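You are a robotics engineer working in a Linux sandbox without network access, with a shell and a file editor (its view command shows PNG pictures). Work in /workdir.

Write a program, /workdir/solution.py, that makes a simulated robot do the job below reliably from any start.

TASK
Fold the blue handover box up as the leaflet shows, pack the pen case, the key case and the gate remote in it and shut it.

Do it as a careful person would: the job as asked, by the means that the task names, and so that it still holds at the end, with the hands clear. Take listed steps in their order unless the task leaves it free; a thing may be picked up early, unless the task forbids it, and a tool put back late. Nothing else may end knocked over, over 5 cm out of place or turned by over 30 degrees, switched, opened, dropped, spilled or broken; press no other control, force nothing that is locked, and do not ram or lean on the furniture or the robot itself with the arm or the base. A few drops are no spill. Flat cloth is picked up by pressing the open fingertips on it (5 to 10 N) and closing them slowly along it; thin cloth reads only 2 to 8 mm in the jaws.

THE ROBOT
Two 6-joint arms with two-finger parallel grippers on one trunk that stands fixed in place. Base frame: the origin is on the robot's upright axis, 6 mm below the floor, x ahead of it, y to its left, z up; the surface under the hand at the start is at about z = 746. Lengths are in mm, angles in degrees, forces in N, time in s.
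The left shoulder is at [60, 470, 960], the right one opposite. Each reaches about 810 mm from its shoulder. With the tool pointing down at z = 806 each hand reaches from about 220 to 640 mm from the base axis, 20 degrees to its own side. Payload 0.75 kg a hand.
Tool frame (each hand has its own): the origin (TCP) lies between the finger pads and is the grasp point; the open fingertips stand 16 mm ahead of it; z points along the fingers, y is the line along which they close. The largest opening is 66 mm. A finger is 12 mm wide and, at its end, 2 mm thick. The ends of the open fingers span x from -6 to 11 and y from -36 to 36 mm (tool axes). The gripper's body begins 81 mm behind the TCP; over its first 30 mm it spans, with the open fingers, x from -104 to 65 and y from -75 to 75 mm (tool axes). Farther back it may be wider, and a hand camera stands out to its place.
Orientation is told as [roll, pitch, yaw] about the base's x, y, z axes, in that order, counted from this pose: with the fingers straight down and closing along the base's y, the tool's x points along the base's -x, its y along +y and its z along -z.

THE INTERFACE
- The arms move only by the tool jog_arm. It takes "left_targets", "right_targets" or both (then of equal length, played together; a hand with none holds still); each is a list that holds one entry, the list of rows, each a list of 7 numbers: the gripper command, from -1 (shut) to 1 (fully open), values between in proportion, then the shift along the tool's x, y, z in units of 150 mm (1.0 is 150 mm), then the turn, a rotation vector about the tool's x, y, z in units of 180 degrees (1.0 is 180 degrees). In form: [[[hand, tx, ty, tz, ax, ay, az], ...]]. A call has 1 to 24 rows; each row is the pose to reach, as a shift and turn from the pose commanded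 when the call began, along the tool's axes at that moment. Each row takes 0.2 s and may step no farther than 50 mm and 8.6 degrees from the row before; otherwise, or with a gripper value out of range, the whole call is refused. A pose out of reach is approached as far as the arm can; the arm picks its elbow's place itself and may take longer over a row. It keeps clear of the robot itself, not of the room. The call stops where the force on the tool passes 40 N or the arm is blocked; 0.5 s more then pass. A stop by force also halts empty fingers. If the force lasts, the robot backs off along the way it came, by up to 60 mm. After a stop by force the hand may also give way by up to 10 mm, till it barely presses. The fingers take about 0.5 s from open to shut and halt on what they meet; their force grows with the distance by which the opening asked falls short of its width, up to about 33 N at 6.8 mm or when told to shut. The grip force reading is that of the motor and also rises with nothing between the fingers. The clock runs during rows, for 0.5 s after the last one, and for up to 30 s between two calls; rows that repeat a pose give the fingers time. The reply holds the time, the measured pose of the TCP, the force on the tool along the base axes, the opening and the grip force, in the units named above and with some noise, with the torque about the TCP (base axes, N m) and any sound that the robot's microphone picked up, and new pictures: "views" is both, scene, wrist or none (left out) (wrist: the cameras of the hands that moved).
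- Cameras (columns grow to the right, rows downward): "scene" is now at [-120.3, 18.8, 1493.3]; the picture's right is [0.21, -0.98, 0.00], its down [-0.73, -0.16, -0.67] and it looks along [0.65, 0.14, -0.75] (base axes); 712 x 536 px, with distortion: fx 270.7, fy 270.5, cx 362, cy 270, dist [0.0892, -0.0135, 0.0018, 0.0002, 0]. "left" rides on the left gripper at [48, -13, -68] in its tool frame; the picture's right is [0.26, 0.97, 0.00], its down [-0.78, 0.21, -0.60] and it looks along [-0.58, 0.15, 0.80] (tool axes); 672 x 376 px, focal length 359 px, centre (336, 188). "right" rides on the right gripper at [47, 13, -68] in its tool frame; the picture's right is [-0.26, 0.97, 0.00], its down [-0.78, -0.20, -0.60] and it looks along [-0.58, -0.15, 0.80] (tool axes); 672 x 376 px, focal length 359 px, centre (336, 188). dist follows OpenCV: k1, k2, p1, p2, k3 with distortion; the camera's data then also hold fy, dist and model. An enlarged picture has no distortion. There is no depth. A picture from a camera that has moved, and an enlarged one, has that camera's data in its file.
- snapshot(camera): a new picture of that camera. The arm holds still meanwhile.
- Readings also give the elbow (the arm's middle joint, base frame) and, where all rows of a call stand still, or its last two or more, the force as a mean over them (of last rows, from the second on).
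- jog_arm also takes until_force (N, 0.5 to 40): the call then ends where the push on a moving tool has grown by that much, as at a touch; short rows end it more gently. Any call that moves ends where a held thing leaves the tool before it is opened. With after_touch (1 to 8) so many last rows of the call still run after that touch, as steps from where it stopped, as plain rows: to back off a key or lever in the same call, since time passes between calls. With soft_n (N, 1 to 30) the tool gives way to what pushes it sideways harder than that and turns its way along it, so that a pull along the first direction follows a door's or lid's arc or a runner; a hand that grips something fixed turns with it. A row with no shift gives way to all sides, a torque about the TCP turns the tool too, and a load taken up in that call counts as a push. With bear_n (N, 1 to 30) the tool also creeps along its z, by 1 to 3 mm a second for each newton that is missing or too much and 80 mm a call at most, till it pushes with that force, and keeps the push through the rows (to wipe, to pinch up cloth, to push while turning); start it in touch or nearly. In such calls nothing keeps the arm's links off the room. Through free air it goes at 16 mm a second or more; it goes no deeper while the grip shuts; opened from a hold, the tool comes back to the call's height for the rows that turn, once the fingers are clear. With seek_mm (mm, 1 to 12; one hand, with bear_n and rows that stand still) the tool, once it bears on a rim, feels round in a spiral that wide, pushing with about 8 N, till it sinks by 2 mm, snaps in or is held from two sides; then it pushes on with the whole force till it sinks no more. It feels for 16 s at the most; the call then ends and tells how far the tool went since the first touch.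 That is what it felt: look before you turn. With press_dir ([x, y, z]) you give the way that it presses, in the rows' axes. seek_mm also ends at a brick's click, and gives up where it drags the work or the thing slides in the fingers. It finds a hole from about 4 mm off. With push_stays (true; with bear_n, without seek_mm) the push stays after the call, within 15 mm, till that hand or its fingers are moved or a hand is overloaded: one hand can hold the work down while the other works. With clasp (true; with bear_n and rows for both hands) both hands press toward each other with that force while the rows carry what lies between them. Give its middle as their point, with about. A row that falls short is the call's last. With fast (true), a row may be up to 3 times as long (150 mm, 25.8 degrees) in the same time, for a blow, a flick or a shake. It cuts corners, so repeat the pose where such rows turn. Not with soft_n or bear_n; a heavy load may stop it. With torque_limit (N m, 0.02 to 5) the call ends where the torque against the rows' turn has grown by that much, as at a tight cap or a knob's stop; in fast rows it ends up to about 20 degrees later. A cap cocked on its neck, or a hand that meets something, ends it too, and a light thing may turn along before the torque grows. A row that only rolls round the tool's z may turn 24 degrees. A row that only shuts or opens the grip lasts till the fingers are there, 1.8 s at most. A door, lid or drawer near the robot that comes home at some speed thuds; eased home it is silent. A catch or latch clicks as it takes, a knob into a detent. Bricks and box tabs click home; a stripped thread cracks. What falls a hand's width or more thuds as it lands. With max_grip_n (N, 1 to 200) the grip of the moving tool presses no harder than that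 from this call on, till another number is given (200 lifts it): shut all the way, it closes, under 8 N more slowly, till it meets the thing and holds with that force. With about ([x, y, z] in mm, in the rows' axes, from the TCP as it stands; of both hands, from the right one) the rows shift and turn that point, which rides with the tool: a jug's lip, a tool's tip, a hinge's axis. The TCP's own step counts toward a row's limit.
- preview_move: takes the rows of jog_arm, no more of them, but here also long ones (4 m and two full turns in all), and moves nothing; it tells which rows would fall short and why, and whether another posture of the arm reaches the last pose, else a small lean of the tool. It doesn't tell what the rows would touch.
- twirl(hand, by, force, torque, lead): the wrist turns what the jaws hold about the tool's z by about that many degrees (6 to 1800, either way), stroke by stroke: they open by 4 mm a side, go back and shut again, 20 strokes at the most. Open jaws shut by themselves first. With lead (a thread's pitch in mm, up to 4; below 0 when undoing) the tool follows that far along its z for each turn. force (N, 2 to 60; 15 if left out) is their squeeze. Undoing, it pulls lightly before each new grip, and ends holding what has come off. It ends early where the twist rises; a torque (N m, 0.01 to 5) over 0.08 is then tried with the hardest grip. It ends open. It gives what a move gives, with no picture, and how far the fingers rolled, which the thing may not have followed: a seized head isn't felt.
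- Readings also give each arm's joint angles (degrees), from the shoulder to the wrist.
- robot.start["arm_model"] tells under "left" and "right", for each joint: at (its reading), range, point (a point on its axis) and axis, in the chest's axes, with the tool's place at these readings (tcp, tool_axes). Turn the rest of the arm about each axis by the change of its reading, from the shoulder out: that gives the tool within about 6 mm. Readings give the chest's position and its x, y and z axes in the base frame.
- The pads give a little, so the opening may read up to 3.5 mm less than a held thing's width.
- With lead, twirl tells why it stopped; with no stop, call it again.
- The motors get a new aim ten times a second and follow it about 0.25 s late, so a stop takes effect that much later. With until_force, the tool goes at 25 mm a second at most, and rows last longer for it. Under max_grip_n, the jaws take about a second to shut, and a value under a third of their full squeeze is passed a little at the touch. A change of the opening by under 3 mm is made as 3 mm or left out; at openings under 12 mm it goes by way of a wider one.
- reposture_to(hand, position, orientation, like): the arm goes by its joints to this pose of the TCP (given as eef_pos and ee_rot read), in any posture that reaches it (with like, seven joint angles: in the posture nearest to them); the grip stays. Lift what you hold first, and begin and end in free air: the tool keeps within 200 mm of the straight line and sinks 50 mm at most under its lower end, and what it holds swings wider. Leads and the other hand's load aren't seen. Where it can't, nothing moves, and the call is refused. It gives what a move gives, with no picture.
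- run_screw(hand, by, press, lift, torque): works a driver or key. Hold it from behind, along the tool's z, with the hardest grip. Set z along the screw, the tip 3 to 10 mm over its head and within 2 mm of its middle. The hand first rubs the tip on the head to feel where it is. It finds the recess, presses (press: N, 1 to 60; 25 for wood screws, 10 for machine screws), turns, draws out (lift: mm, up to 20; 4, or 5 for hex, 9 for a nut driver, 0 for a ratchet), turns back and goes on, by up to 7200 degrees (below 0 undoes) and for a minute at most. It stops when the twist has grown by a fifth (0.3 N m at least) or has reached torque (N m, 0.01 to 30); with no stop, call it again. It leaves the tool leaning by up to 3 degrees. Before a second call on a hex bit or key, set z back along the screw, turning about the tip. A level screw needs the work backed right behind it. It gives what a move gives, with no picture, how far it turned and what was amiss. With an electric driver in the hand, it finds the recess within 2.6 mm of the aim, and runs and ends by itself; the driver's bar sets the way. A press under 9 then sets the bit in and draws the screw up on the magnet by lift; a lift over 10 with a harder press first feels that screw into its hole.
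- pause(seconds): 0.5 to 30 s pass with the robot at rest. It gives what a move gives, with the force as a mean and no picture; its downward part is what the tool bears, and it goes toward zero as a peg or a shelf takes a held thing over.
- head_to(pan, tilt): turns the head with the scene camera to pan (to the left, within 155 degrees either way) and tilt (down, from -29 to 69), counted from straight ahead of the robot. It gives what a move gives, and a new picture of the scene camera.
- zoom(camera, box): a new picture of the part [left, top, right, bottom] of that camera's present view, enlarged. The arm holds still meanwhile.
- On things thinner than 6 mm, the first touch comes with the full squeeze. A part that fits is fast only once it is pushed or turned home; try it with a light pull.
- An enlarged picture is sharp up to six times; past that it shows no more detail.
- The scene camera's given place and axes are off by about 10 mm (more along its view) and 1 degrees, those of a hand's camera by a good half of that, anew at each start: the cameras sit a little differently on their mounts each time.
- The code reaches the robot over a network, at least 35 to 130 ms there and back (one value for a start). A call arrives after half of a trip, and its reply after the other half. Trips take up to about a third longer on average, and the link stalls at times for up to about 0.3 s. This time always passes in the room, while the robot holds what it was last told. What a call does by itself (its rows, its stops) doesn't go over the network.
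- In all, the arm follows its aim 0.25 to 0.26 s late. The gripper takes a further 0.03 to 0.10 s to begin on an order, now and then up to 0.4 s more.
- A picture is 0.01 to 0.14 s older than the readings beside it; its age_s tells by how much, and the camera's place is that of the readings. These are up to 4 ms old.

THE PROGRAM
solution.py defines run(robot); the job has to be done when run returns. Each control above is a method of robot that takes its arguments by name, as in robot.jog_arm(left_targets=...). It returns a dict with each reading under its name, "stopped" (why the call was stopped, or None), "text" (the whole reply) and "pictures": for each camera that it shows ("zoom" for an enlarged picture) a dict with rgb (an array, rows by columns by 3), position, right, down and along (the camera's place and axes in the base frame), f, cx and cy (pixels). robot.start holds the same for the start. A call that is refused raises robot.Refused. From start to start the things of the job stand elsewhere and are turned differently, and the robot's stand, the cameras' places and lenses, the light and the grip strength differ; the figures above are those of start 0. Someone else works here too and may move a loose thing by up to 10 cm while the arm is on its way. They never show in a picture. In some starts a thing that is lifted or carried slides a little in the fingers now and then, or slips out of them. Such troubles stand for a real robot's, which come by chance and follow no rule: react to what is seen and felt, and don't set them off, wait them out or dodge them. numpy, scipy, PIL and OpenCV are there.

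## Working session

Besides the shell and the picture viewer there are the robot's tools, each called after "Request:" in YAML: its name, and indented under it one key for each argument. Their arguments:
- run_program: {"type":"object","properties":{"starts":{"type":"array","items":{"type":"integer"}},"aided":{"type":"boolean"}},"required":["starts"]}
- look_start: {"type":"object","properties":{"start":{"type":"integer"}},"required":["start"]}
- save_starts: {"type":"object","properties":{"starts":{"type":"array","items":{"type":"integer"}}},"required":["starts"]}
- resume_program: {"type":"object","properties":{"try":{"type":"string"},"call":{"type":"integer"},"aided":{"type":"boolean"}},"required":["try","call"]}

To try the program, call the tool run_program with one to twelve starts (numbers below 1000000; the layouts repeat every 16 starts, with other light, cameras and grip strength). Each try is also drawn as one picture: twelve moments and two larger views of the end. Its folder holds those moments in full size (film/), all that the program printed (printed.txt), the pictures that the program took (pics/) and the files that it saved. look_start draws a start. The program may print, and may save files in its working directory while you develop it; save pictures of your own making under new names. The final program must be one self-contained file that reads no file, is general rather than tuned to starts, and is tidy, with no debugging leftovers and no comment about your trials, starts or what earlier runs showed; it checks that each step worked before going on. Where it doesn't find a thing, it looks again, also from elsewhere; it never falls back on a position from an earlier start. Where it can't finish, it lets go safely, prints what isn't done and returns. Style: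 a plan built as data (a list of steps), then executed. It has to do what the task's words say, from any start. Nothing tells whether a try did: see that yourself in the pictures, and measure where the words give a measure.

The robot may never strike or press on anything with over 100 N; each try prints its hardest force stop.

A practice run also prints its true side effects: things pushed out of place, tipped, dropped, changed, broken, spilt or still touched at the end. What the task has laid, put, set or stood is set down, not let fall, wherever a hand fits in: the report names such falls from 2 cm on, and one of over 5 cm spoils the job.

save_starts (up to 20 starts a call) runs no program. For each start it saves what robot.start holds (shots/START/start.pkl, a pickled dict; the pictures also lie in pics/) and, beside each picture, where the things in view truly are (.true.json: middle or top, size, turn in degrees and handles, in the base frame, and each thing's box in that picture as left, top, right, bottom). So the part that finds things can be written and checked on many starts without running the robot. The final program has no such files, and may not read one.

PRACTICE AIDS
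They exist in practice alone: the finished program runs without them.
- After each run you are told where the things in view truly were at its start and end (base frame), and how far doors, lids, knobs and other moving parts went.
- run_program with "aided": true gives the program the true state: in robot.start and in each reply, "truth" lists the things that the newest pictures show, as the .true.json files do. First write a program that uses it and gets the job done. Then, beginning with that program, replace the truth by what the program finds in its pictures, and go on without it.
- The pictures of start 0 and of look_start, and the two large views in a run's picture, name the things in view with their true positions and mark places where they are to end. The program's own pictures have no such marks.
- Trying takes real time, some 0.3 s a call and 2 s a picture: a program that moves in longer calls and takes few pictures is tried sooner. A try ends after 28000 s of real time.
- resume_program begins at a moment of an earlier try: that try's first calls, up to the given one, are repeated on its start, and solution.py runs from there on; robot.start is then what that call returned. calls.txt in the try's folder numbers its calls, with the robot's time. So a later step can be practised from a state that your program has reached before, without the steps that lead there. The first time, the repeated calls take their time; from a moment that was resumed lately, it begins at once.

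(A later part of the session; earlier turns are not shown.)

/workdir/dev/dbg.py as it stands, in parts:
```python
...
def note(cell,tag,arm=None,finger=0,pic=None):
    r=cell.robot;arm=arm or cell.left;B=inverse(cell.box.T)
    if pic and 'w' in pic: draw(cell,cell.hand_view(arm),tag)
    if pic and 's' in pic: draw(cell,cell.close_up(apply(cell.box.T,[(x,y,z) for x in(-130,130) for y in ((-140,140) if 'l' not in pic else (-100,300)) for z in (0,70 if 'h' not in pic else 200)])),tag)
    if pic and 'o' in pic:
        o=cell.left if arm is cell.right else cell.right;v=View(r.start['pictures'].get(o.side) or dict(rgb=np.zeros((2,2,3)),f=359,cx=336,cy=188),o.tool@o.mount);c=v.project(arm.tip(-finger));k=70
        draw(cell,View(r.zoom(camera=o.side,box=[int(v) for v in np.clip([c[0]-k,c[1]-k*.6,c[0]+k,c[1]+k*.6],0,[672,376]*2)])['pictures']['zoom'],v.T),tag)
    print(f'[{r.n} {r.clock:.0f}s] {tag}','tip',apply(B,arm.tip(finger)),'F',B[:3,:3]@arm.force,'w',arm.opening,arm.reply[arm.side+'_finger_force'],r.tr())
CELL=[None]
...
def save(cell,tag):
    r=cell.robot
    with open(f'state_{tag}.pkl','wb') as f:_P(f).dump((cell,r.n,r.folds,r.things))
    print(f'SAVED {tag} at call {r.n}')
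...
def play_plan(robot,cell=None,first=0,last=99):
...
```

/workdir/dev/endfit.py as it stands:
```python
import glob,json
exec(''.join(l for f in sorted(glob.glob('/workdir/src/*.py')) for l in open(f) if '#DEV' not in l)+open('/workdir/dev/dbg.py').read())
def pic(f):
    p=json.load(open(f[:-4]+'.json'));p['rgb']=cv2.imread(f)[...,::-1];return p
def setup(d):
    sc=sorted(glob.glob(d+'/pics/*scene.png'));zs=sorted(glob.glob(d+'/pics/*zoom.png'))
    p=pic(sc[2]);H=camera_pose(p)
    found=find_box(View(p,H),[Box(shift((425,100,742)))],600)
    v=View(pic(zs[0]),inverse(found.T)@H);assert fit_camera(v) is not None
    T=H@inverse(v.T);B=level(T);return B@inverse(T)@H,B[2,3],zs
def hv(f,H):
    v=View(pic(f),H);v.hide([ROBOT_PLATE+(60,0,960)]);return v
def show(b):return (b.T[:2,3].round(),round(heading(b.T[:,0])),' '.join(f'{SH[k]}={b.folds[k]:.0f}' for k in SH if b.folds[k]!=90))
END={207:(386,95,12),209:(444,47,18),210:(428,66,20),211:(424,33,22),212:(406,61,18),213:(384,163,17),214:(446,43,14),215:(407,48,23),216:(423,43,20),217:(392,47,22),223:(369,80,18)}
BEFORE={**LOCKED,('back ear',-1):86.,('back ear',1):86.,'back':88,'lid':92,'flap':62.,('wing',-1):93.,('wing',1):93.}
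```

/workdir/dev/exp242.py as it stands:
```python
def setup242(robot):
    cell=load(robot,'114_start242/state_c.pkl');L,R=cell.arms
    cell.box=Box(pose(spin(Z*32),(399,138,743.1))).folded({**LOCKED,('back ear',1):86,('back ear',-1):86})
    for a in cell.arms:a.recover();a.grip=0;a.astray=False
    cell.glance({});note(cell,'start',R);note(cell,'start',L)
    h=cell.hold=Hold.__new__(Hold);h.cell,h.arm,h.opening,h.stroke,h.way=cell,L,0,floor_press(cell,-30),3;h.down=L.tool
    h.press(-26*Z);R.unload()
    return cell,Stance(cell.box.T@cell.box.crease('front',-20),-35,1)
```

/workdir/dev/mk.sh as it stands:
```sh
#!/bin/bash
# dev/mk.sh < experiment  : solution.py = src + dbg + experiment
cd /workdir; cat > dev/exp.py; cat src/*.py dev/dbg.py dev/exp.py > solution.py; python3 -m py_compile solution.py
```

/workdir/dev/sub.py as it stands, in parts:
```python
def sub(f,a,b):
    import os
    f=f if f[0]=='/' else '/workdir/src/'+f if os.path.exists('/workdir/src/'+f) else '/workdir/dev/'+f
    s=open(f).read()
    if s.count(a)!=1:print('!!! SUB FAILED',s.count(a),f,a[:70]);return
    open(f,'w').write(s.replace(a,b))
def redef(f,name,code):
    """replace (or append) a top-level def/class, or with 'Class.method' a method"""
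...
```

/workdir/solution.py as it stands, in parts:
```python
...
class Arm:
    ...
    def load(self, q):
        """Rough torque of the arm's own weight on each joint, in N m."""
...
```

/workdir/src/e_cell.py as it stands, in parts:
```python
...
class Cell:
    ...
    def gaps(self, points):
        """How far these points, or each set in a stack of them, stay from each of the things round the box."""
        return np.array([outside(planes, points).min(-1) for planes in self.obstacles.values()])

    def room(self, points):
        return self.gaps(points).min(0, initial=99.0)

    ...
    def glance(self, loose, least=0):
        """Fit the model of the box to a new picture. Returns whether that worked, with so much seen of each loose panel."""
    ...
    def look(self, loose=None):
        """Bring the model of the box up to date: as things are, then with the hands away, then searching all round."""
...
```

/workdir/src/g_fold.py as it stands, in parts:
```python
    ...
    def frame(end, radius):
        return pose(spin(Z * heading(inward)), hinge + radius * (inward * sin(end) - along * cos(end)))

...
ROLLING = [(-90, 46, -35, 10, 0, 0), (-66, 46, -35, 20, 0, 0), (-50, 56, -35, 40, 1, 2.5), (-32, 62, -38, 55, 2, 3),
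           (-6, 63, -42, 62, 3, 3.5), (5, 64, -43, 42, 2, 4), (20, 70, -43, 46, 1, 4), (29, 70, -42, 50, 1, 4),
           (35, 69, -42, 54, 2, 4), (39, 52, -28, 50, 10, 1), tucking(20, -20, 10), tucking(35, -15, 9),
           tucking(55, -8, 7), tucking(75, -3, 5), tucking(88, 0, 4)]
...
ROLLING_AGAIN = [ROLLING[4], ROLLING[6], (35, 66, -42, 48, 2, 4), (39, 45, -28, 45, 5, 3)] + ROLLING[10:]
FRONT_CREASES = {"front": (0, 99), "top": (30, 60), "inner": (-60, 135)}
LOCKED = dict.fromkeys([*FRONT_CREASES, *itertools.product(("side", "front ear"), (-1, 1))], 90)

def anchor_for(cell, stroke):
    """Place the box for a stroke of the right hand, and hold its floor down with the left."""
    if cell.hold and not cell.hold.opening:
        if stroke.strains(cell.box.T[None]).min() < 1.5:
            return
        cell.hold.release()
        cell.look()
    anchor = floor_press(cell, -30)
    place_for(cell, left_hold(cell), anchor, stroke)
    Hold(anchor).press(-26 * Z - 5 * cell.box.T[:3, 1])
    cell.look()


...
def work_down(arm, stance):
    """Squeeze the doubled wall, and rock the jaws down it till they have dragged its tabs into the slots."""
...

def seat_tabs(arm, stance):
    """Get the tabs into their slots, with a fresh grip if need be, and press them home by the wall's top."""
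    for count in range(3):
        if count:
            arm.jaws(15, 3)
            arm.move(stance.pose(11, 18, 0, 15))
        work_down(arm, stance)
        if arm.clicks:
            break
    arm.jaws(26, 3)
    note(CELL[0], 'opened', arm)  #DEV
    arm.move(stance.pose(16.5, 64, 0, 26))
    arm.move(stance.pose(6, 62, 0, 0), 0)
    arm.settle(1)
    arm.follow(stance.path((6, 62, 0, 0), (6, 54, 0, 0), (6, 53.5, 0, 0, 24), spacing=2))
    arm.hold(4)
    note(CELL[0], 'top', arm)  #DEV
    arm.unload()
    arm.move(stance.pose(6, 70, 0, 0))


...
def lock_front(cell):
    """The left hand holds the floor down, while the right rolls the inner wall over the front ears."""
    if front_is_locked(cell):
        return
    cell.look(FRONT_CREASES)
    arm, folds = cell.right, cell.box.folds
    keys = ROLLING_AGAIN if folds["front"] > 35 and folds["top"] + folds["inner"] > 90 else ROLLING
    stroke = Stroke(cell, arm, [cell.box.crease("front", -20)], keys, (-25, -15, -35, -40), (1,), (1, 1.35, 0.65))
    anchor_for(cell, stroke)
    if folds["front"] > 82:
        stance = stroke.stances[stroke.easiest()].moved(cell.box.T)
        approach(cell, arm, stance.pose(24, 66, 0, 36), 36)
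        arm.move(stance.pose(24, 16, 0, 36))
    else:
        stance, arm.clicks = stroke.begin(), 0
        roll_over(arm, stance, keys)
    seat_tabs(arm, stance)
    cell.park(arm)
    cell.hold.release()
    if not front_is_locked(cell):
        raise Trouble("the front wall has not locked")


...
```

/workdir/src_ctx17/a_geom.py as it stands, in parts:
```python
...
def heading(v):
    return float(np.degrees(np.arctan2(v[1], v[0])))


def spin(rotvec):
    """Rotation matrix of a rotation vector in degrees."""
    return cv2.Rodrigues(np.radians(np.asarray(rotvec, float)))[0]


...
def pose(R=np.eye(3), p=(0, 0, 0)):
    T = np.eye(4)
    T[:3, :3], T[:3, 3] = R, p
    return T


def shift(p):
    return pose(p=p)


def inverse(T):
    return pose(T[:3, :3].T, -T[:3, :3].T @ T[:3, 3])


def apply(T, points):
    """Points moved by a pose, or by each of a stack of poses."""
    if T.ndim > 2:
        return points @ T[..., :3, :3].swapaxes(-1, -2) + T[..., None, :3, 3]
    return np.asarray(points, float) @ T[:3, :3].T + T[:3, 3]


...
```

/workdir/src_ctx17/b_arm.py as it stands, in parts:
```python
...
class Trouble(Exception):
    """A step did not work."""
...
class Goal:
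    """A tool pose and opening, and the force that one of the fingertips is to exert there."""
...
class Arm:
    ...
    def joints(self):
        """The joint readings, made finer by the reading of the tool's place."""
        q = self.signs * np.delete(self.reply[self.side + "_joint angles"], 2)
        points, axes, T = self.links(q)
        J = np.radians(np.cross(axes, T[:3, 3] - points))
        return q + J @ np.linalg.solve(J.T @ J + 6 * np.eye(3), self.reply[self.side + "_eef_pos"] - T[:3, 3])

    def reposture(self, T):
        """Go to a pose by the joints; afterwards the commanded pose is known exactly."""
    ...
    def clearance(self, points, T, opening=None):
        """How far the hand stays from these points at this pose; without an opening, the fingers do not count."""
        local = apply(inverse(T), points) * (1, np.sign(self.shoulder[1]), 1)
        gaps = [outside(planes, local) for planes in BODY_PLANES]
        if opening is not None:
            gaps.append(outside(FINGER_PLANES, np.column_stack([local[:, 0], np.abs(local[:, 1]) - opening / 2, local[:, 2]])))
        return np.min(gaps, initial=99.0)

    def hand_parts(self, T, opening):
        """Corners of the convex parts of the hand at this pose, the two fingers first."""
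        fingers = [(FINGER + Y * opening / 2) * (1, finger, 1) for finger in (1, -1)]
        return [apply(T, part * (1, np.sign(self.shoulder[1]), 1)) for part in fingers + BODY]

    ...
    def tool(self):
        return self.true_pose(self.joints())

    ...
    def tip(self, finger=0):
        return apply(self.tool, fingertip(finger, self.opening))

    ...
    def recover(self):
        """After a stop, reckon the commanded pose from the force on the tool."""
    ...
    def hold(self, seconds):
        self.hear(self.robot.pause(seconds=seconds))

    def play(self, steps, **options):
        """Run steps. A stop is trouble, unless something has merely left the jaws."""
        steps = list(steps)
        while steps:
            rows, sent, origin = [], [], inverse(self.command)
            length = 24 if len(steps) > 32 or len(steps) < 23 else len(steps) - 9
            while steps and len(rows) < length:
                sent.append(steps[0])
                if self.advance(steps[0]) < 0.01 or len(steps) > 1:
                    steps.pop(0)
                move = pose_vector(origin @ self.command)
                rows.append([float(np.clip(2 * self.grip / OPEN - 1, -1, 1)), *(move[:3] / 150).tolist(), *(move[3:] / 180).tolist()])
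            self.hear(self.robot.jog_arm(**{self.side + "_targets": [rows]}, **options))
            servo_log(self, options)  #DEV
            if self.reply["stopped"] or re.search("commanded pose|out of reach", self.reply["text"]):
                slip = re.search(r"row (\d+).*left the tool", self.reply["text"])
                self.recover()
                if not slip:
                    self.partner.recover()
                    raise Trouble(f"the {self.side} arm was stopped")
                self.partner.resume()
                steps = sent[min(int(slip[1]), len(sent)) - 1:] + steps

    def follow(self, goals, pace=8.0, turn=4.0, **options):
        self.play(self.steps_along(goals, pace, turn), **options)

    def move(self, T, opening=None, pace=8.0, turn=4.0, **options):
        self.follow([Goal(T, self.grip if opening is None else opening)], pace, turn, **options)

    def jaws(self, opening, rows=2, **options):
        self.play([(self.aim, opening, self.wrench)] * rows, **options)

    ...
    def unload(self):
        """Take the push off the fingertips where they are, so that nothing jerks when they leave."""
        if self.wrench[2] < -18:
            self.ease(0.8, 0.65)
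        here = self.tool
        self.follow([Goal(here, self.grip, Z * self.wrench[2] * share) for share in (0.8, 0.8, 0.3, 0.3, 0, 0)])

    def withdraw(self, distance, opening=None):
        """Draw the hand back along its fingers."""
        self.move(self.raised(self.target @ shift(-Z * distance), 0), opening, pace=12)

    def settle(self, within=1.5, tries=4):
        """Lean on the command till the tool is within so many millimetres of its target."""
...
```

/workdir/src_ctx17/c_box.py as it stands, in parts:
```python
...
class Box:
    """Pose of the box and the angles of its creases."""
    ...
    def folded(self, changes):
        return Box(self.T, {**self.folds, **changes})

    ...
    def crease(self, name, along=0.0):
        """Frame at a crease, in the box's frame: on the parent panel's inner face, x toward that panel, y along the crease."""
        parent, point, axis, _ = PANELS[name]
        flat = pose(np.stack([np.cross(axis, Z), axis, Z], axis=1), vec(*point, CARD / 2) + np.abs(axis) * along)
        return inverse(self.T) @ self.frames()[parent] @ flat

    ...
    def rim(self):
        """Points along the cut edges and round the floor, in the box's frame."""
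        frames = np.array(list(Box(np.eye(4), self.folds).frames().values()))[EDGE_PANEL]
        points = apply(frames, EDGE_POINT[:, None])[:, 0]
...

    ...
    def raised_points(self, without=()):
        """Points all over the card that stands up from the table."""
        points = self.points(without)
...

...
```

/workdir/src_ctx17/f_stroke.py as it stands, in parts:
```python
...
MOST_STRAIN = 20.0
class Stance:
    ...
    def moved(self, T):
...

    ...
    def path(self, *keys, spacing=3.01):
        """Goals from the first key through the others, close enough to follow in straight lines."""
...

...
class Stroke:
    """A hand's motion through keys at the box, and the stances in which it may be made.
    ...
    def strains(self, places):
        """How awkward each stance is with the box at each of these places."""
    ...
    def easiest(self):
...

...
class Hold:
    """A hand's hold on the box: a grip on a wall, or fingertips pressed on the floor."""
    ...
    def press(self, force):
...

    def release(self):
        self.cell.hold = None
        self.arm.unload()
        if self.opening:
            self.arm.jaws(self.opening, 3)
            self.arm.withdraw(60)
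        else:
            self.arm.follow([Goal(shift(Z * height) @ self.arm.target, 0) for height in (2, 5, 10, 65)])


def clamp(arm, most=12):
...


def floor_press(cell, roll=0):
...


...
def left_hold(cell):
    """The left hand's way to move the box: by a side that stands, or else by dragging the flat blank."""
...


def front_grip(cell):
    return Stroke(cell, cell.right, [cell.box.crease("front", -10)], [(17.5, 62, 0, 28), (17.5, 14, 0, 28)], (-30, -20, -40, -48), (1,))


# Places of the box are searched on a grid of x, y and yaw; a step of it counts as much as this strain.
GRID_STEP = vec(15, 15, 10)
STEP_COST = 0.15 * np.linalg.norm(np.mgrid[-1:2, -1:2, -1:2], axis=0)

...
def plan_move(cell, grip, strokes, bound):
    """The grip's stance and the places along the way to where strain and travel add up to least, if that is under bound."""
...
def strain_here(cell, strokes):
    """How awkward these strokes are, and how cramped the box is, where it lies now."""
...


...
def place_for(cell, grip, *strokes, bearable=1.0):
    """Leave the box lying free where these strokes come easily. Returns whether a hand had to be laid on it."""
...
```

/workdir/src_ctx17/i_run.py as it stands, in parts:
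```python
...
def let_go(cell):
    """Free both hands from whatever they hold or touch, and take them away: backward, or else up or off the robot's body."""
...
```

```bash
cd /workdir && cp final_v4.py solution.py; for d in $(ls runs | tail -1); do echo $d; cut -c1-460 runs/$d/printed.txt; done; python3 -c "
import pickle;s=pickle.load(open('shots/246/start.pkl','rb'));print(s['arm_model']['right']['range'])"
```

```text
121_start246
start [463.1, 40.8, 772.9] [1.1, -49.3, 5.7] [62.8, 61.5, 0.0, 57.9, -60.1, 46.1, 94.9] [-3.3, -5.8, 1.8] 27.4 None ["right hand out of reach, approached as far as the arm can: row 1 (row 1: the arm can't take that pose from this posture; short by 0.0 mm and 5.0 degrees)", "right joints allow a turn about the tool's z of: [80.0, -270.0]"]
pause [463.1, 40.8, 773.0] [1.1, -49.3, 5.7] [62.8, 61.5, 0.0, 57.9, -60.1, 46.1, 94.9] [-3.1, -5.7, 1.2] 27.4 None []
every row is in reach
every row is in reach
zero [463.1, 40.8, 773.0] [1.1, -49.3, 5.7] [62.8, 61.5, 0.0, 57.9, -60.1, 46.1, 94.9] [-2.8, -5.9, 0.9] 27.4 None ["right joints allow a turn about the tool's z of: [80.0, -270.0]"]
tiny [477.9, 27.3, 763.7] [3.4, -52.1, 5.9] [60.8, 60.5, 0.0, 63.9, -69.9, 40.6, 103.7] [0.8, 6.0, 14.2] 27.4 None ["right joints allow a turn about the tool's z of: [70.0, -280.0]"]
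back [477.4, 24.4, 763.7] [2.8, -52.1, 6.3] [60.7, 60.1, 0.0, 64.8, -70.3, 40.6, 104.0] [2.0, 5.9, 13.3] 27.3 None ["right joints allow a turn about the tool's z of: [70.0, -280.0]"]
[[-175.0, 175.0], [-104.0, 70.0], [0.0, 0.0], [2.0, 178.0], [-175.0, 175.0], [-105.0, 126.0], [-175.0, 175.0]]
```

```bash
cd /workdir && grep -B3 -A6 "can't take that pose" runs/*/log.txt | cut -c1-250 | head -50; bash dev/mk.sh <<'E'
@experiment
def run(robot):
    cell=load(robot,'114_start246/state_c.pkl');L,R=cell.arms
    cell.box=Box(pose(spin(Z*3),(482,109,716.3))).folded({**LOCKED,('back ear',1):86,('back ear',-1):86,'back':32.5,'lid':-2,('wing',-1):83,'flap':-6})
    for a in cell.arms:a.recover()
    R.grip=28
    cell.glance({});note(cell,'start',R,0,'slh');note(cell,'start',L)
    R.reposture(R.command);note(cell,'repostured',R)
    global servo_log
    old=servo_log
    def servo_log(a,o):
        if a is R:note(cell,a.side,a);print('     q',a.joints().round(),'aim',a.aim.round(),'card',round(a.clearance(cell.box.raised_points(),a.tool,a.opening)),'room',round(cell.room(np.vstack(a.hand_parts(a.tool,a.opening)))),robot.things['pen case']['centre'])
    let_go(cell)
    servo_log=old
    cell.look();save(cell,'x')
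    print(front_grip(cell).strains(cell.box.T[None]),cell.gaps(apply(cell.box.T,cell.box.rim())))
E
```

```text
runs/119_start246/log.txt-right_finger_force: 0.1
runs/119_start246/log.txt-right_joint angles: [62.8, 61.5, 0.0, 57.9, -60.1, 46.1, 94.9]
runs/119_start246/log.txt-right_elbow: [194.1, -210.0, 1051.0]
runs/119_start246/log.txt:right hand out of reach, approached as far as the arm can: row 1 (row 1: the arm can't take that pose from this posture; short by 0.0 mm and 5.0 degrees)
runs/119_start246/log.txt-right joints allow a turn about the tool's z of: [80.0, -270.0]
runs/119_start246/log.txt-chest position: [0.1, 0.0, 959.9]
runs/119_start246/log.txt-chest axes: [[1.0, 0.0, 0.0], [0.0, 1.0, 0.0], [0.0, 0.0, 1.0]]
runs/119_start246/log.txt-head pan, tilt: [8.0, 48.1]
runs/119_start246/log.txt-stops so far: 1
```

Request:
resume_program:
  try: "114_start246"
  call: 568
  aided: true

```text
start 246: the program ran to its end; ended at 1352 s after 16 calls; force stops 0; side effects: none; picture: runs/122_start246/film.png
truly, at the start (base frame, mm): blue handover box middle [450.0, 227.0, 741.0], turned 18.0 degrees; pen case middle [474.0, -79.0, 755.0], turned -84.0 degrees; blue handover box inside top [449.0, 229.0, 743.0], turned 18.0 degrees; key case middle [345.0, -62.0, 755.0], turned -81.0 degrees; gate remote middle [412.0, -103.0, 754.0], turned -93.0 degrees; handover goods tray middle [410.0, -83.0, 745.0], turned -86.0 degrees; blue handover box left front ear middle [367.0, 91.0, 741.0], turned to -0.0 degrees (shut 90.0, open 0.0); blue handover box back wall middle [418.0, 327.0, 741.0], turned to -0.0 degrees (shut 90.0, open 0.0); blue handover box left back ear middle [304.0, 290.0, 741.0], turned to 0.0 degrees (shut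 90.0, open 0.0); blue handover box left side middle [336.0, 191.0, 741.0], turned to 0.0 degrees (shut 90.0, open 0.0); blue handover box inner wall middle [499.0, 73.0, 741.0], turned to -0.0 degrees (shut 90.0, open 0.0); blue handover box lid middle [388.0, 422.0, 741.0], turned to 0.0 degrees (shut 90.0, open 0.0); blue handover box right back ear middle [532.0, 362.0, 741.0], turned to 0.0 degrees (shut 90.0, open 0.0); blue handover box right side middle [564.0, 263.0, 741.0], turned to 0.0 degrees (shut 90.0, open 0.0); blue handover box front wall middle [481.0, 127.0, 741.0], turned to -0.0 degrees (shut 90.0, open 0.0); blue handover box wall top middle [490.0, 100.0, 741.0], turned to -0.0 degrees (shut 90.0, open 0.0)
truly, at the end (base frame, mm): blue handover box middle [481.0, 103.0, 741.0], turned 3.0 degrees; blue handover box inside top [481.0, 104.0, 743.0], turned 3.0 degrees; blue handover box lid flap middle [466.0, 371.0, 853.0], turned to -6.1 degrees (shut 90.0, open 0.0); blue handover box left lid wing middle [379.0, 276.0, 825.0], turned to 83.0 degrees (shut 90.0, open 0.0); blue handover box lid middle [470.0, 288.0, 807.0], turned to -1.8 degrees (shut 90.0, open 0.0)
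truly, parts that move: blue handover box left front ear turns from 90 (shut) to 0 (open) degrees: -0 at the start, -0 to 89.6 on the way, 89.6 at the end; blue handover box back wall turns from 90 (shut) to 0 (open) degrees: -0 at the start, -0 to 32.5 on the way, 32.5 at the end; blue handover box left back ear turns from 90 (shut) to 0 (open) degrees: 0 at the start, 0 to 85.4 on the way, 85.4 at the end; blue handover box left side turns from 90 (shut) to 0 (open) degrees: 0 at the start, 0 to 89.7 on the way, 89.7 at the end; blue handover box inner wall turns from 90 (shut) to 0 (open) degrees: -0 at the start, -0 to 93.2 on the way, 93.2 at the end; blue handover box lid turns from 90 (shut) to 0 (open) degrees: 0 at the start, -1.8 to 0 on the way, -1.8 at the end; blue handover box right back ear turns from 90 (shut) to 0 (open) degrees: 0 at the start, 0 to 86.1 on the way, 86.1 at the end; blue handover box right side turns from 90 (shut) to 0 (open) degrees: 0 at the start, 0 to 89.1 on the way, 89.1 at the end
```

```bash
cd /workdir && cp final_v4.py solution.py; for d in $(ls runs | tail -1); do echo $d; cut -c1-260 runs/$d/log.txt; done; cat src/h_pack.py | sed -n '/^def transfers/,$p' | head -5; grep -n "front_grip\|left_hold" src/h_pack.py
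```

```text
122_start246
[1 0s] look  506/564 [484. 110.] 4 
[2 0s] start tip [ -4.6 -76.   14.9] F [-3.7 -5.6  1.8] w 27.4 0.1 box[481, 103, 741],3,t0 L=89.7 R=89.1 LF=89.6 LB=85.4 RB=86.1 F=89.5 T=86.0 I=93.2 B=32.5 flap=-6.1 LW=83.0
[2 0s] start tip [-163.4  249.   119.5] F [ 3.   0.3 -5.9] w 65.8 0.1 box[481, 103, 741],3,t0 
[3 1325s] repostured tip [ -8.1 -72.7  14.6] F [-2.3 -3.4 -0.8] w 27.4 0.0 box[481, 103, 741],3,t0 
[9 1337s] right tip [ -7.6 -73.1  14.3] F [-0.2  0.6 -1.2] w 39.4 0.0 box[481, 103, 741],3,t0 lid=-1.8
     q [ 63.  62.  58. -60.  46.  95.] aim [ 63.  62.  58. -60.  46.  94.] card -1 room 3 [474.0, -79.0, 755.0]
[10 1339s] right tip [-51.6 -75.3  51.6] F [ 4.   6.5 -3.4] w 39.4 0.0 box[481, 103, 741],3,t0 
     q [ 67.  53.  68. -60.  49.  99.] aim [ 67.  52.  68. -60.  49.  98.] card 15 room 24 [474.0, -79.0, 755.0]
[11 1340s] right tip [-52.1 -76.4  79. ] F [ 2.5  4.3 -3.8] w 39.4 0.0 box[481, 103, 741],3,t0 
     q [ 67.  49.  69. -59.  50.  96.] aim [ 67.  49.  68. -58.  50.  95.] card 19 room 52 [474.0, -79.0, 755.0]
[13 1347s] right tip [-124.7 -600.6  306.7] F [5.  0.2 1.6] w 60.4 0.2 box[481, 103, 741],3,t0 
     q [  2.  -7.  98. -13.  85.   8.] aim [  2.  -7.  98. -13.  85.   8.] card 99 room 99 [474.0, -79.0, 755.0]
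[14 1349s] right tip [-224.1 -625.2  335.4] F [ 4.  -1.6  2. ] w 63.4 0.0 box[481, 103, 741],3,t0 
     q [-15. -22. 106.  -2.  94. -15.] aim [-15. -22. 105.  -2.  94. -15.] card 99 room 99 [474.0, -79.0, 755.0]
[15 1349s] look  568/739 [484. 110.] 4 
SAVED x at call 15
[[ 9.3 26.7  6.2  6.1]] [181.9 231.7 417.9  16.5  74.9]
184:            if transfer.ways and place_for(cell, front_grip(cell), transfer, bearable=3):
259:    place_for(cell, front_grip(cell), at_lid, at_flap)
```

```bash
cd /workdir && cp -r src src_ctx18a && sed -n 172,200p src/h_pack.py; sed -n 250,316p src/h_pack.py; cat dev/ed.sh; grep -A8 "def raised_points" src/c_box.py
```

```text
def pack(cell, items, leave_far_ones=False):
    """Put each item in its spot, unless it lies there. One that is far off can wait till the others are out of its way."""
    for item in items:
        tried_at = np.inf
        for _ in range(8):
            T = find_item(cell, item)
            miss = inverse(cell.box.T @ item.spot) @ T
            if np.abs(miss[:2, 3]).max() < 9 and abs(wrap(heading(miss[:, 0]), 180)) < 9:
                break
            transfer = Transfer(cell, item, T)
            if transfer.ways and place_for(cell, front_grip(cell), transfer, bearable=3):
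                continue
            if not transfer.too_far():
                transfer.make(sure=norm(T[:3, 3] - tried_at) < 5)
                tried_at = T[:3, 3]
            elif leave_far_ones:
                break
            else:
                transfer.draw_nearer()
        else:
            raise Trouble(f"the {item.name} does not lie in its place")


# ---------------------------------------------------------------- shutting

def behind_lid(back, lid, reach, roll=-45, opening=0, press=0):
    """Key with a fingertip on the outside of the lid, this far from its hinge, for these angles of back wall and lid."""
    left, right = cell.arms
    back, lid = cell.box.folds["back"] - 14, min(60, cell.box.folds["lid"])
    # A lid that is creased already is pushed near its hinge, or the wings would jam on the back ears.
    reach, over = 124 - 1.6 * max(0, lid), spanning(64, gap=7)
    upright = (90, lid, reach, -45 + lid / 4, OPEN, 0)
    raising = [behind_lid(*key) for key in ((back, lid, 190), *np.linspace((back, lid, reach, -45, 0, 0), upright, 7),
                                            *np.linspace(upright, (90, 64, 57, *over[2:]), 8)[1:])]
    at_lid = Stroke(cell, left, [cell.box.crease("back")], raising + [spanning(67), spanning(90)], (0, 10, -10))
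    at_flap = Stroke(cell, right, [cell.box.crease("front")], STEADYING + [(-45, 90, LOW_HAND, 0)], (0, -10, 10, -20, -30))
    place_for(cell, front_grip(cell), at_lid, at_flap)
    front, rear = at_flap.easiest(), at_lid.easiest()
    if back + cell.box.folds["lid"] < 138:
        right.follow(at_flap.begin(front).path(*STEADYING))
        note(cell, 'steadied', right)  #DEV
        left.follow(at_lid.begin(rear).path(*raising, spacing=5))
        note(cell, 'raised', left, at_lid.stances[rear].inner)  #DEV
        left.settle(2, 2)
        note(cell, 'settled', left, at_lid.stances[rear].inner)  #DEV
        right.unload()
        note(cell, 'unloaded', right)  #DEV
        right.move(shift(Z * 4) @ right.target, pace=2)
        note(cell, 'lifted', right)  #DEV
        right.withdraw(80)
        note(cell, 'away', left, at_lid.stances[rear].inner)  #DEV
    else:
        approach(cell, right, cell.box.T @ at_flap.poses[front, -1], 0)
        approach(cell, left, cell.box.T @ at_lid.poses[rear, -3], OPEN)
    rear = at_lid.stances[rear].moved(cell.box.T)
    left.follow(rear.path(over, spanning(67)))
    note(cell, 'spanned', left, rear.inner)  #DEV
    tuck_flap(cell, at_flap.stances[front].moved(cell.box.T), rear)
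    left.follow(rear.path(spanning(80), spanning(90), spacing=2))
    if rear.tip(left)[2] < 60:
        left.follow(rear.path(spanning(90), spanning(90, 16)))
        left.hold(10)
    note(cell, 'pressed', left, rear.inner)  #DEV
    left.unload()
    left.withdraw(60)
    cell.park(right, left)


LID_CREASES = {"back": (21, 99), "lid": (-6, 105)}
SHUT = {"back": 88, "lid": 94, "flap": 86}


def lid_is_down(box):
    return box.folds["back"] + box.folds["lid"] > 174


def box_is_shut(cell):
    """Whether a picture fits the shut box, and shows no card where an open lid would be."""
    view = cell.box_view(LID_CREASES)
    box = track(view, cell.box.folded(SHUT), {"lid": (60, 105)})
    ajar = [{"back": back, "lid": lid} for back in (40, 65, 88) for lid in (30, 70)]
    return Edges(view, box).agree(110) and lid_is_down(box) and not card_shows(view, box, ajar)


def shut_lid(cell):
    cell.obstacles["tray"] = planes_of(apply(cell.tray, EMPTY_TRAY))
    for _ in range(4):
        if box_is_shut(cell):
            return
        cell.look(LID_CREASES)
        if not lid_is_down(cell.box):
            swing_lid_shut(cell)
            cell.box = cell.box.folded({"back": 88, "lid": 92})
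    raise Trouble("the lid is not seen to be shut")
#!/bin/bash
cd /workdir; cat > /tmp/ed.py; python3 -c "exec(open('dev/sub.py').read());exec(open('/tmp/ed.py').read())"
    def raised_points(self, without=()):
        """Points all over the card that stands up from the table."""
        points = self.points(without)
        return points[points[:, 2] > self.T[2, 3] + 2.5]

    def cast(self, eye, rays):
        """First panel that each ray from eye meets (-1 for none), and how many ray lengths away."""
        panel, depth = np.full(len(rays), -1), np.full(len(rays), np.inf)
        for index, T in enumerate(self.frames().values()):
```

```bash
cd /workdir && bash dev/ed.sh <<'E'
sub('b_arm.py','''                if not slip:
                    self.partner.recover()
''','''                if not slip:
                    self.partner.recover()
                    if "from this posture" in self.reply["text"]:
                        # This leaves the commanded pose adrift, so it is set anew where the hand is.
                        self.reposture(self.command)
''')
redef('g_fold.py','anchor_for','''def anchor_for(cell, *strokes):
    """Place the box for strokes at the front wall, and hold its floor down with the left hand."""
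    if cell.hold and not cell.hold.opening:
        if all(stroke.strains(cell.box.T[None]).min() < 1.5 for stroke in strokes):
            return
        cell.hold.release()
        cell.look()
    anchor = floor_press(cell, -30)
    place_for(cell, left_hold(cell), anchor, *strokes)
    Hold(anchor).press(-26 * Z - 5 * cell.box.T[:3, 1])
    cell.look()
''')
sub('g_fold.py','''FRONT_CREASES = {''','''# The left fingertips come down on the wall's top from inside the box.
WEIGHING = [(60, 75, 30, 0), (2.5, 58, 30, 0), (2.5, 52, 30, 0), (2.5, 52, 30, 0, 23)]
FRONT_CREASES = {''')
redef('g_fold.py','seat_tabs','''def regrip(arm, stance):
    arm.jaws(15, 3)
    arm.move(stance.pose(11, 18, 0, 15))


def weighing_stroke(cell, inner):
    return Stroke(cell, cell.left, [cell.box.crease("front", 72)], WEIGHING, (22,), (inner,))


def work_down_with_help(cell, stance):
    """Work the wall down at its near end, while the left hand leaves the floor and weighs on the far end of its top."""
    left, right = cell.arms
    stroke = weighing_stroke(cell, np.sign(left.tool[:3, 1] @ stance.frame[:3, 0]))
    top, near_end = stroke.stances[stroke.easiest()], stance.moved(shift(-20 * cell.box.T[:3, 0]))
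    regrip(right, near_end)
    clamp(right)
    right.unload()
    cell.box = cell.box.folded(LOCKED)
    cell.hold.rise(65)
    left.move(cell.box.T @ top.pose(*WEIGHING[0]))
    cell.glance({})
    top = top.moved(cell.box.T)
    left.move(top.pose(*WEIGHING[1]))
    left.settle(1)
    left.follow(top.path(*WEIGHING[1:], spacing=2))
    note(cell, 'weighed', left, top.inner)  #DEV
    if top.tip(left)[2] < 46:
        raise Trouble("the left hand missed the wall's top")
    work_down(right, near_end)
    if not right.clicks:
        regrip(right, near_end)
        work_down(right, near_end)
    cell.hold.rise(20)
    left.move(top.pose(*WEIGHING[0]))
    cell.glance({})


def seat_tabs(cell, stance, with_help):
    """Get the tabs into their slots, with a fresh grip if need be, and press them home by the wall's top."""
    arm, place = cell.right, cell.box.T
    for count in range(1 if with_help else 3):
        if count:
            regrip(arm, stance)
        work_down(arm, stance)
        if arm.clicks:
            break
    if with_help and not arm.clicks:
        work_down_with_help(cell, stance)
        stance = stance.moved(cell.box.T @ inverse(place))
    arm.jaws(26, 3)
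    note(CELL[0], 'opened', arm)  #DEV
    arm.move(stance.pose(16.5, 64, 0, 26))
    arm.move(stance.pose(6, 62, 0, 0), 0)
    arm.settle(1)
    arm.follow(stance.path((6, 62, 0, 0), (6, 54, 0, 0), (6, 53.5, 0, 0, 24), spacing=2))
    arm.hold(4)
    note(CELL[0], 'top', arm)  #DEV
    arm.unload()
    arm.move(stance.pose(6, 70, 0, 0))
''')
sub('g_fold.py','''    keys = ROLLING_AGAIN if folds["front"] > 35 and folds["top"] + folds["inner"] > 90 else ROLLING
''','''    again = bool(folds["front"] > 35 and folds["top"] + folds["inner"] > 90)
    keys = ROLLING_AGAIN if again else ROLLING
''')
sub('g_fold.py','''    anchor_for(cell, stroke)
    if folds["front"] > 82:''','''    anchor_for(cell, stroke, *[weighing_stroke(cell, inner) for inner in (1, -1) if again])
    if folds["front"] > 82:''')
sub('g_fold.py','    seat_tabs(arm, stance)\n','    seat_tabs(cell, stance, with_help=again)\n')
sub('f_stroke.py','''    def release(self):
        self.cell.hold = None
        self.arm.unload()
        if self.opening:
            self.arm.jaws(self.opening, 3)
            self.arm.withdraw(60)
        else:
            self.arm.follow([Goal(shift(Z * height) @ self.arm.target, 0) for height in (2, 5, 10, 65)])
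''','''    def rise(self, height):
        """Take pressing fingertips gently up off the card."""
        self.arm.unload()
        self.arm.follow([Goal(shift(Z * z) @ self.arm.target, 0) for z in (2, 5, 10, height)])

    def release(self):
        self.cell.hold = None
        if self.opening:
            self.arm.unload()
            self.arm.jaws(self.opening, 3)
            self.arm.withdraw(60)
        else:
            self.rise(65)
''')
redef('f_stroke.py','front_grip','''def front_grip(cell):
    """The right hand's way to move the box. If it cannot get at the front wall, the left hand first brings that within its reach."""
    grip = Stroke(cell, cell.right, [cell.box.crease("front", -10)], [(17.5, 62, 0, 28), (17.5, 14, 0, 28)], (-30, -20, -40, -48), (1,))
    if not cell.hold and grip.strains(cell.box.T[None]).min() > MOST_STRAIN:
        place_for(cell, left_hold(cell), grip)
    return grip
''')
E
git diff --no-index --stat src_ctx18a src | tail -5; grep -n "GRID_STEP =" -B3 src/f_stroke.py
cat > /tmp/t.py <<'E'
exec(open('/workdir/dev/endfit.py').read())
class R:
    start={};folds={};things={};n=0
c=load(R,'122_start246/state_x.pkl')
for x,y,yaw,folds in ((476,81,0,{}),(500,110,0,{}),(476,81,0,{'back':51,'lid':55,'flap':62,('wing',1):92,('wing',-1):92}),(420,230,20,{})):
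    c.box=Box(pose(spin(Z*yaw),(x,y,716.3)),c.box.folds).folded(folds)
    grip = Stroke(c, c.right, [c.box.crease("front", -10)], [(17.5, 62, 0, 28), (17.5, 14, 0, 28)], (-30, -20, -40, -48), (1,))
    lh=left_hold(c);print(grip.strains(c.box.T[None]),lh.strains(c.box.T[None]))
    t=time.time();way,places=plan_move(c,lh,[grip],strain_here(c,[grip])-1);print(way,len(places),places[-1][:2,3],heading(places[-1][:,0]),grip.strains(places[-1:]),time.time()-t)
    card=Box(np.eye(4),c.box.folds).raised_points([('side',-1)])
    print([(w.pitch,w.inner,round(min(c.left.clearance(card,T,44) for T in P))) for w,P in zip(lh.stances,lh.poses)])
E
python3 /tmp/t.py
```

```text
192-
193-
194-# Places of the box are searched on a grid of x, y and yaw; a step of it counts as much as this strain.
195:GRID_STEP = vec(15, 15, 10)
[[52.8 54.4 53.  53.3]] [[0.  0.  0.3 0.3 0.3 0.3 0.6 0.6]]
0 5 [416. 126.] 10.0 [[0.  2.7 0.2 0.5]] 0.9403207302093506
[(np.float64(-20.0), 1, 15), (np.float64(-20.0), -1, 15), (np.float64(-8.0), 1, 15), (np.float64(-8.0), -1, 15), (np.float64(-32.0), 1, 11), (np.float64(-32.0), -1, -9), (np.float64(-42.0), 1, 2), (np.float64(-42.0), -1, -19)]
[[18.2 52.9 10.8 10. ]] [[0.  0.  0.3 0.3 0.3 0.3 0.6 0.6]]
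0 7 [410. 125.] 10.0 [[0.  1.7 0.2 0.5]] 1.0239319801330566
[(np.float64(-20.0), 1, 15), (np.float64(-20.0), -1, 15), (np.float64(-8.0), 1, 15), (np.float64(-8.0), -1, 15), (np.float64(-32.0), 1, 11), (np.float64(-32.0), -1, -9), (np.float64(-42.0), 1, 2), (np.float64(-42.0), -1, -19)]
[[52.8 54.4 53.  53.3]] [[0.  0.  0.3 0.3 0.3 0.3 0.6 0.6]]
0 5 [416. 126.] 10.0 [[0.  2.7 0.2 0.5]] 1.414372444152832
[(np.float64(-20.0), 1, -36), (np.float64(-20.0), -1, -38), (np.float64(-8.0), 1, -16), (np.float64(-8.0), -1, -25), (np.float64(-32.0), 1, -40), (np.float64(-32.0), -1, -39), (np.float64(-42.0), 1, -38), (np.float64(-42.0), -1, -38)]
[[52.7 52.9 61.8 72. ]] [[1.  2.7 0.3 0.3 5.9 4.1 0.6 0.6]]
2 7 [390. 140.] 20.0 [[0.  2.5 0.2 0.5]] 1.7768919467926025
[(np.float64(-20.0), 1, -36), (np.float64(-20.0), -1, -38), (np.float64(-8.0), 1, -16), (np.float64(-8.0), -1, -25), (np.float64(-32.0), 1, -40), (np.float64(-32.0), -1, -39), (np.float64(-42.0), 1, -38), (np.float64(-42.0), -1, -38)]bash: git: command not found
```

```bash
cd /workdir && bash dev/ed.sh <<'E'
sub('f_stroke.py','''    if not cell.hold and grip.strains(cell.box.T[None]).min() > MOST_STRAIN:
''','''    lid_is_low = cell.box.folds["back"] + cell.box.folds["lid"] < 55
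    if lid_is_low and not cell.hold and grip.strains(cell.box.T[None]).min() > MOST_STRAIN:
''')
E
sed -i "s/^for x,y,yaw,folds in .*/for x,y,yaw,folds in ((476,81,0,{'back':42,'lid':0,'flap':62,('wing',1):92,('wing',-1):92}),(476,81,0,{'back':52})):/" /tmp/t.py; python3 /tmp/t.py | tail -6
(cat dev/exp242.py; cat <<'E'
@experiment
def run(robot):
    if abs(robot.start['clock']-1324)<1:
        cell=load(robot,'114_start246/state_c.pkl');L,R=cell.arms
        cell.box=Box(pose(spin(Z*3),(482,109,716.3))).folded({**LOCKED,('back ear',1):86,('back ear',-1):86,'back':32.5,'lid':-2,('wing',-1):83,'flap':-6})
        R.grip=28;let_go(cell)
        return play_plan(robot,cell,20,29)
    cell,stance=setup242(robot)
    cell.box=cell.box.folded({'front':50,'top':40,'inner':65})
    let_go(cell)
    play_plan(robot,cell,15,17)
E
) | bash dev/mk.sh
```

```text
[[52.8 54.4 53.  53.3]] [[0.  0.  0.3 0.3 0.3 0.3 0.6 0.6]]
0 5 [416. 126.] 10.0 [[0.  2.7 0.2 0.5]] 1.22489595413208
[(np.float64(-20.0), 1, 15), (np.float64(-20.0), -1, -3), (np.float64(-8.0), 1, 15), (np.float64(-8.0), -1, 15), (np.float64(-32.0), 1, 11), (np.float64(-32.0), -1, -22), (np.float64(-42.0), 1, 2), (np.float64(-42.0), -1, -22)]
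[[52.8 54.4 53.  53.3]] [[0.  0.  0.3 0.3 0.3 0.3 0.6 0.6]]
0 5 [416. 126.] 10.0 [[0.  2.7 0.2 0.5]] 0.9798238277435303
[(np.float64(-20.0), 1, 15), (np.float64(-20.0), -1, -18), (np.float64(-8.0), 1, 15), (np.float64(-8.0), -1, 7), (np.float64(-32.0), 1, 7), (np.float64(-32.0), -1, -21), (np.float64(-42.0), 1, -4), (np.float64(-42.0), -1, -22)]
```

Request:
resume_program:
  try: "114_start242"
  call: 569
  aided: true

```text
start 242: the program ran to its end; ended at 1659 s after 173 calls; force stops 0; side effects: none; picture: runs/123_start242/film.png
truly, at the start (base frame, mm): blue handover box middle [460.0, 181.0, 750.0], turned 14.0 degrees; pen case middle [471.0, -165.0, 763.0], turned -94.0 degrees; blue handover box inside top [459.0, 183.0, 751.0], turned 14.0 degrees; key case middle [346.0, -127.0, 763.0], turned -91.0 degrees; gate remote middle [405.0, -178.0, 762.0], turned -103.0 degrees; blue handover box left side middle [343.0, 153.0, 750.0], turned to 0.0 degrees (shut 90.0, open 0.0); blue handover box left back ear middle [319.0, 255.0, 750.0], turned to 0.0 degrees (shut 90.0, open 0.0); blue handover box left front ear middle [368.0, 51.0, 750.0], turned to -0.0 degrees (shut 90.0, open 0.0); blue handover box back wall middle [435.0, 283.0, 750.0], turned to -0.0 degrees (shut 90.0, open 0.0); blue handover box front wall middle [484.0, 79.0, 750.0], turned to -0.0 degrees (shut 90.0, open 0.0); blue handover box wall top middle [491.0, 51.0, 750.0], turned to -0.0 degrees (shut 90.0, open 0.0); handover goods tray middle [407.0, -158.0, 753.0], turned -96.0 degrees; blue handover box inner wall middle [498.0, 24.0, 750.0], turned to -0.0 degrees (shut 90.0, open 0.0); blue handover box left lid wing middle [305.0, 357.0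, 750.0], turned to 0.0 degrees (shut 90.0, open 0.0); blue handover box right side middle [576.0, 209.0, 750.0], turned to 0.0 degrees (shut 90.0, open 0.0); blue handover box lid middle [412.0, 380.0, 750.0], turned to 0.0 degrees (shut 90.0, open 0.0)
truly, at the end (base frame, mm): blue handover box middle [399.0, 119.0, 750.0], turned 24.0 degrees; pen case middle [471.0, -165.0, 763.0], turned -94.0 degrees; blue handover box inside top [398.0, 121.0, 752.0], turned 24.0 degrees; blue handover box lid flap middle [276.0, 392.0, 750.0], turned to 0.0 degrees (shut 90.0, open 0.0); blue handover box right lid wing middle [413.0, 353.0, 750.0], turned to 0.4 degrees (shut 90.0, open 0.0); blue handover box lid middle [315.0, 306.0, 750.0], turned to 0.1 degrees (shut 90.0, open 0.0); blue handover box left lid wing middle [214.0, 264.0, 750.0], turned to 0.1 degrees (shut 90.0, open 0.0); blue handover box right back ear middle [428.0, 216.0, 776.0], turned to 88.5 degrees (shut 90.0, open 0.0)
truly, parts that move: blue handover box left side turns from 90 (shut) to 0 (open) degrees: 0 at the start, 0 to 92 on the way, 88.9 at the end; blue handover box left back ear turns from 90 (shut) to 0 (open) degrees: 0 at the start, 0 to 86.4 on the way, 86.3 at the end; blue handover box left front ear turns from 90 (shut) to 0 (open) degrees: -0 at the start, -0 to 104.9 on the way, 89.6 at the end; blue handover box back wall turns from 90 (shut) to 0 (open) degrees: -0 at the start, -0.1 to 0.2 on the way, -0.1 at the end; blue handover box front wall turns from 90 (shut) to 0 (open) degrees: -0 at the start, -0 to 90.5 on the way, 89.5 at the end; blue handover box wall top turns from 90 (shut) to 0 (open) degrees: -0 at the start, -0 to 82.3 on the way, 82.3 at the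 end; blue handover box inner wall turns from 90 (shut) to 0 (open) degrees: -0 at the start, -0 to 117.5 on the way, 96.9 at the end; blue handover box left lid wing turns from 90 (shut) to 0 (open) degrees: 0 at the start, 0 to 0.1 on the way, 0.1 at the end
```

Request:
resume_program:
  try: "114_start246"
  call: 568
  aided: true

```text
start 246: the program ran to its end; ended at 1967 s after 320 calls; force stops 0; side effects: none; picture: runs/124_start246/film.png
truly, at the start (base frame, mm): blue handover box middle [450.0, 227.0, 741.0], turned 18.0 degrees; pen case middle [474.0, -79.0, 755.0], turned -84.0 degrees; blue handover box inside top [449.0, 229.0, 743.0], turned 18.0 degrees; key case middle [345.0, -62.0, 755.0], turned -81.0 degrees; gate remote middle [412.0, -103.0, 754.0], turned -93.0 degrees; handover goods tray middle [410.0, -83.0, 745.0], turned -86.0 degrees; blue handover box left front ear middle [367.0, 91.0, 741.0], turned to -0.0 degrees (shut 90.0, open 0.0); blue handover box back wall middle [418.0, 327.0, 741.0], turned to -0.0 degrees (shut 90.0, open 0.0); blue handover box left back ear middle [304.0, 290.0, 741.0], turned to 0.0 degrees (shut 90.0, open 0.0); blue handover box left side middle [336.0, 191.0, 741.0], turned to 0.0 degrees (shut 90.0, open 0.0); blue handover box inner wall middle [499.0, 73.0, 741.0], turned to -0.0 degrees (shut 90.0, open 0.0); blue handover box lid middle [388.0, 422.0, 741.0], turned to 0.0 degrees (shut 90.0, open 0.0); blue handover box right back ear middle [532.0, 362.0, 741.0], turned to 0.0 degrees (shut 90.0, open 0.0); blue handover box right side middle [564.0, 263.0, 741.0], turned to 0.0 degrees (shut 90.0, open 0.0); blue handover box front wall middle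 [481.0, 127.0, 741.0], turned to -0.0 degrees (shut 90.0, open 0.0); blue handover box wall top middle [490.0, 100.0, 741.0], turned to -0.0 degrees (shut 90.0, open 0.0)
truly, at the end (base frame, mm): blue handover box middle [394.0, 116.0, 741.0], turned 2.0 degrees; gate remote middle [437.0, 93.0, 752.0], turned -177.0 degrees
truly, parts that move: blue handover box left front ear turns from 90 (shut) to 0 (open) degrees: -0 at the start, -0 to 89.6 on the way, 89.6 at the end; blue handover box back wall turns from 90 (shut) to 0 (open) degrees: -0 at the start, -0 to 90.5 on the way, 87.7 at the end; blue handover box left back ear turns from 90 (shut) to 0 (open) degrees: 0 at the start, 0 to 90 on the way, 89.5 at the end; blue handover box left side turns from 90 (shut) to 0 (open) degrees: 0 at the start, 0 to 91.5 on the way, 91.4 at the end; blue handover box inner wall turns from 90 (shut) to 0 (open) degrees: -0 at the start, -0 to 95.7 on the way, 93.7 at the end; blue handover box lid turns from 90 (shut) to 0 (open) degrees: 0 at the start, -3.4 to 94.9 on the way, 94.8 at the end; blue handover box right back ear turns from 90 (shut) to 0 (open) degrees: 0 at the start, 0 to 90 on the way, 89.5 at the end; blue handover box right side turns from 90 (shut) to 0 (open) degrees: 0 at the start, 0 to 89.7 on the way, 89.7 at the end
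```

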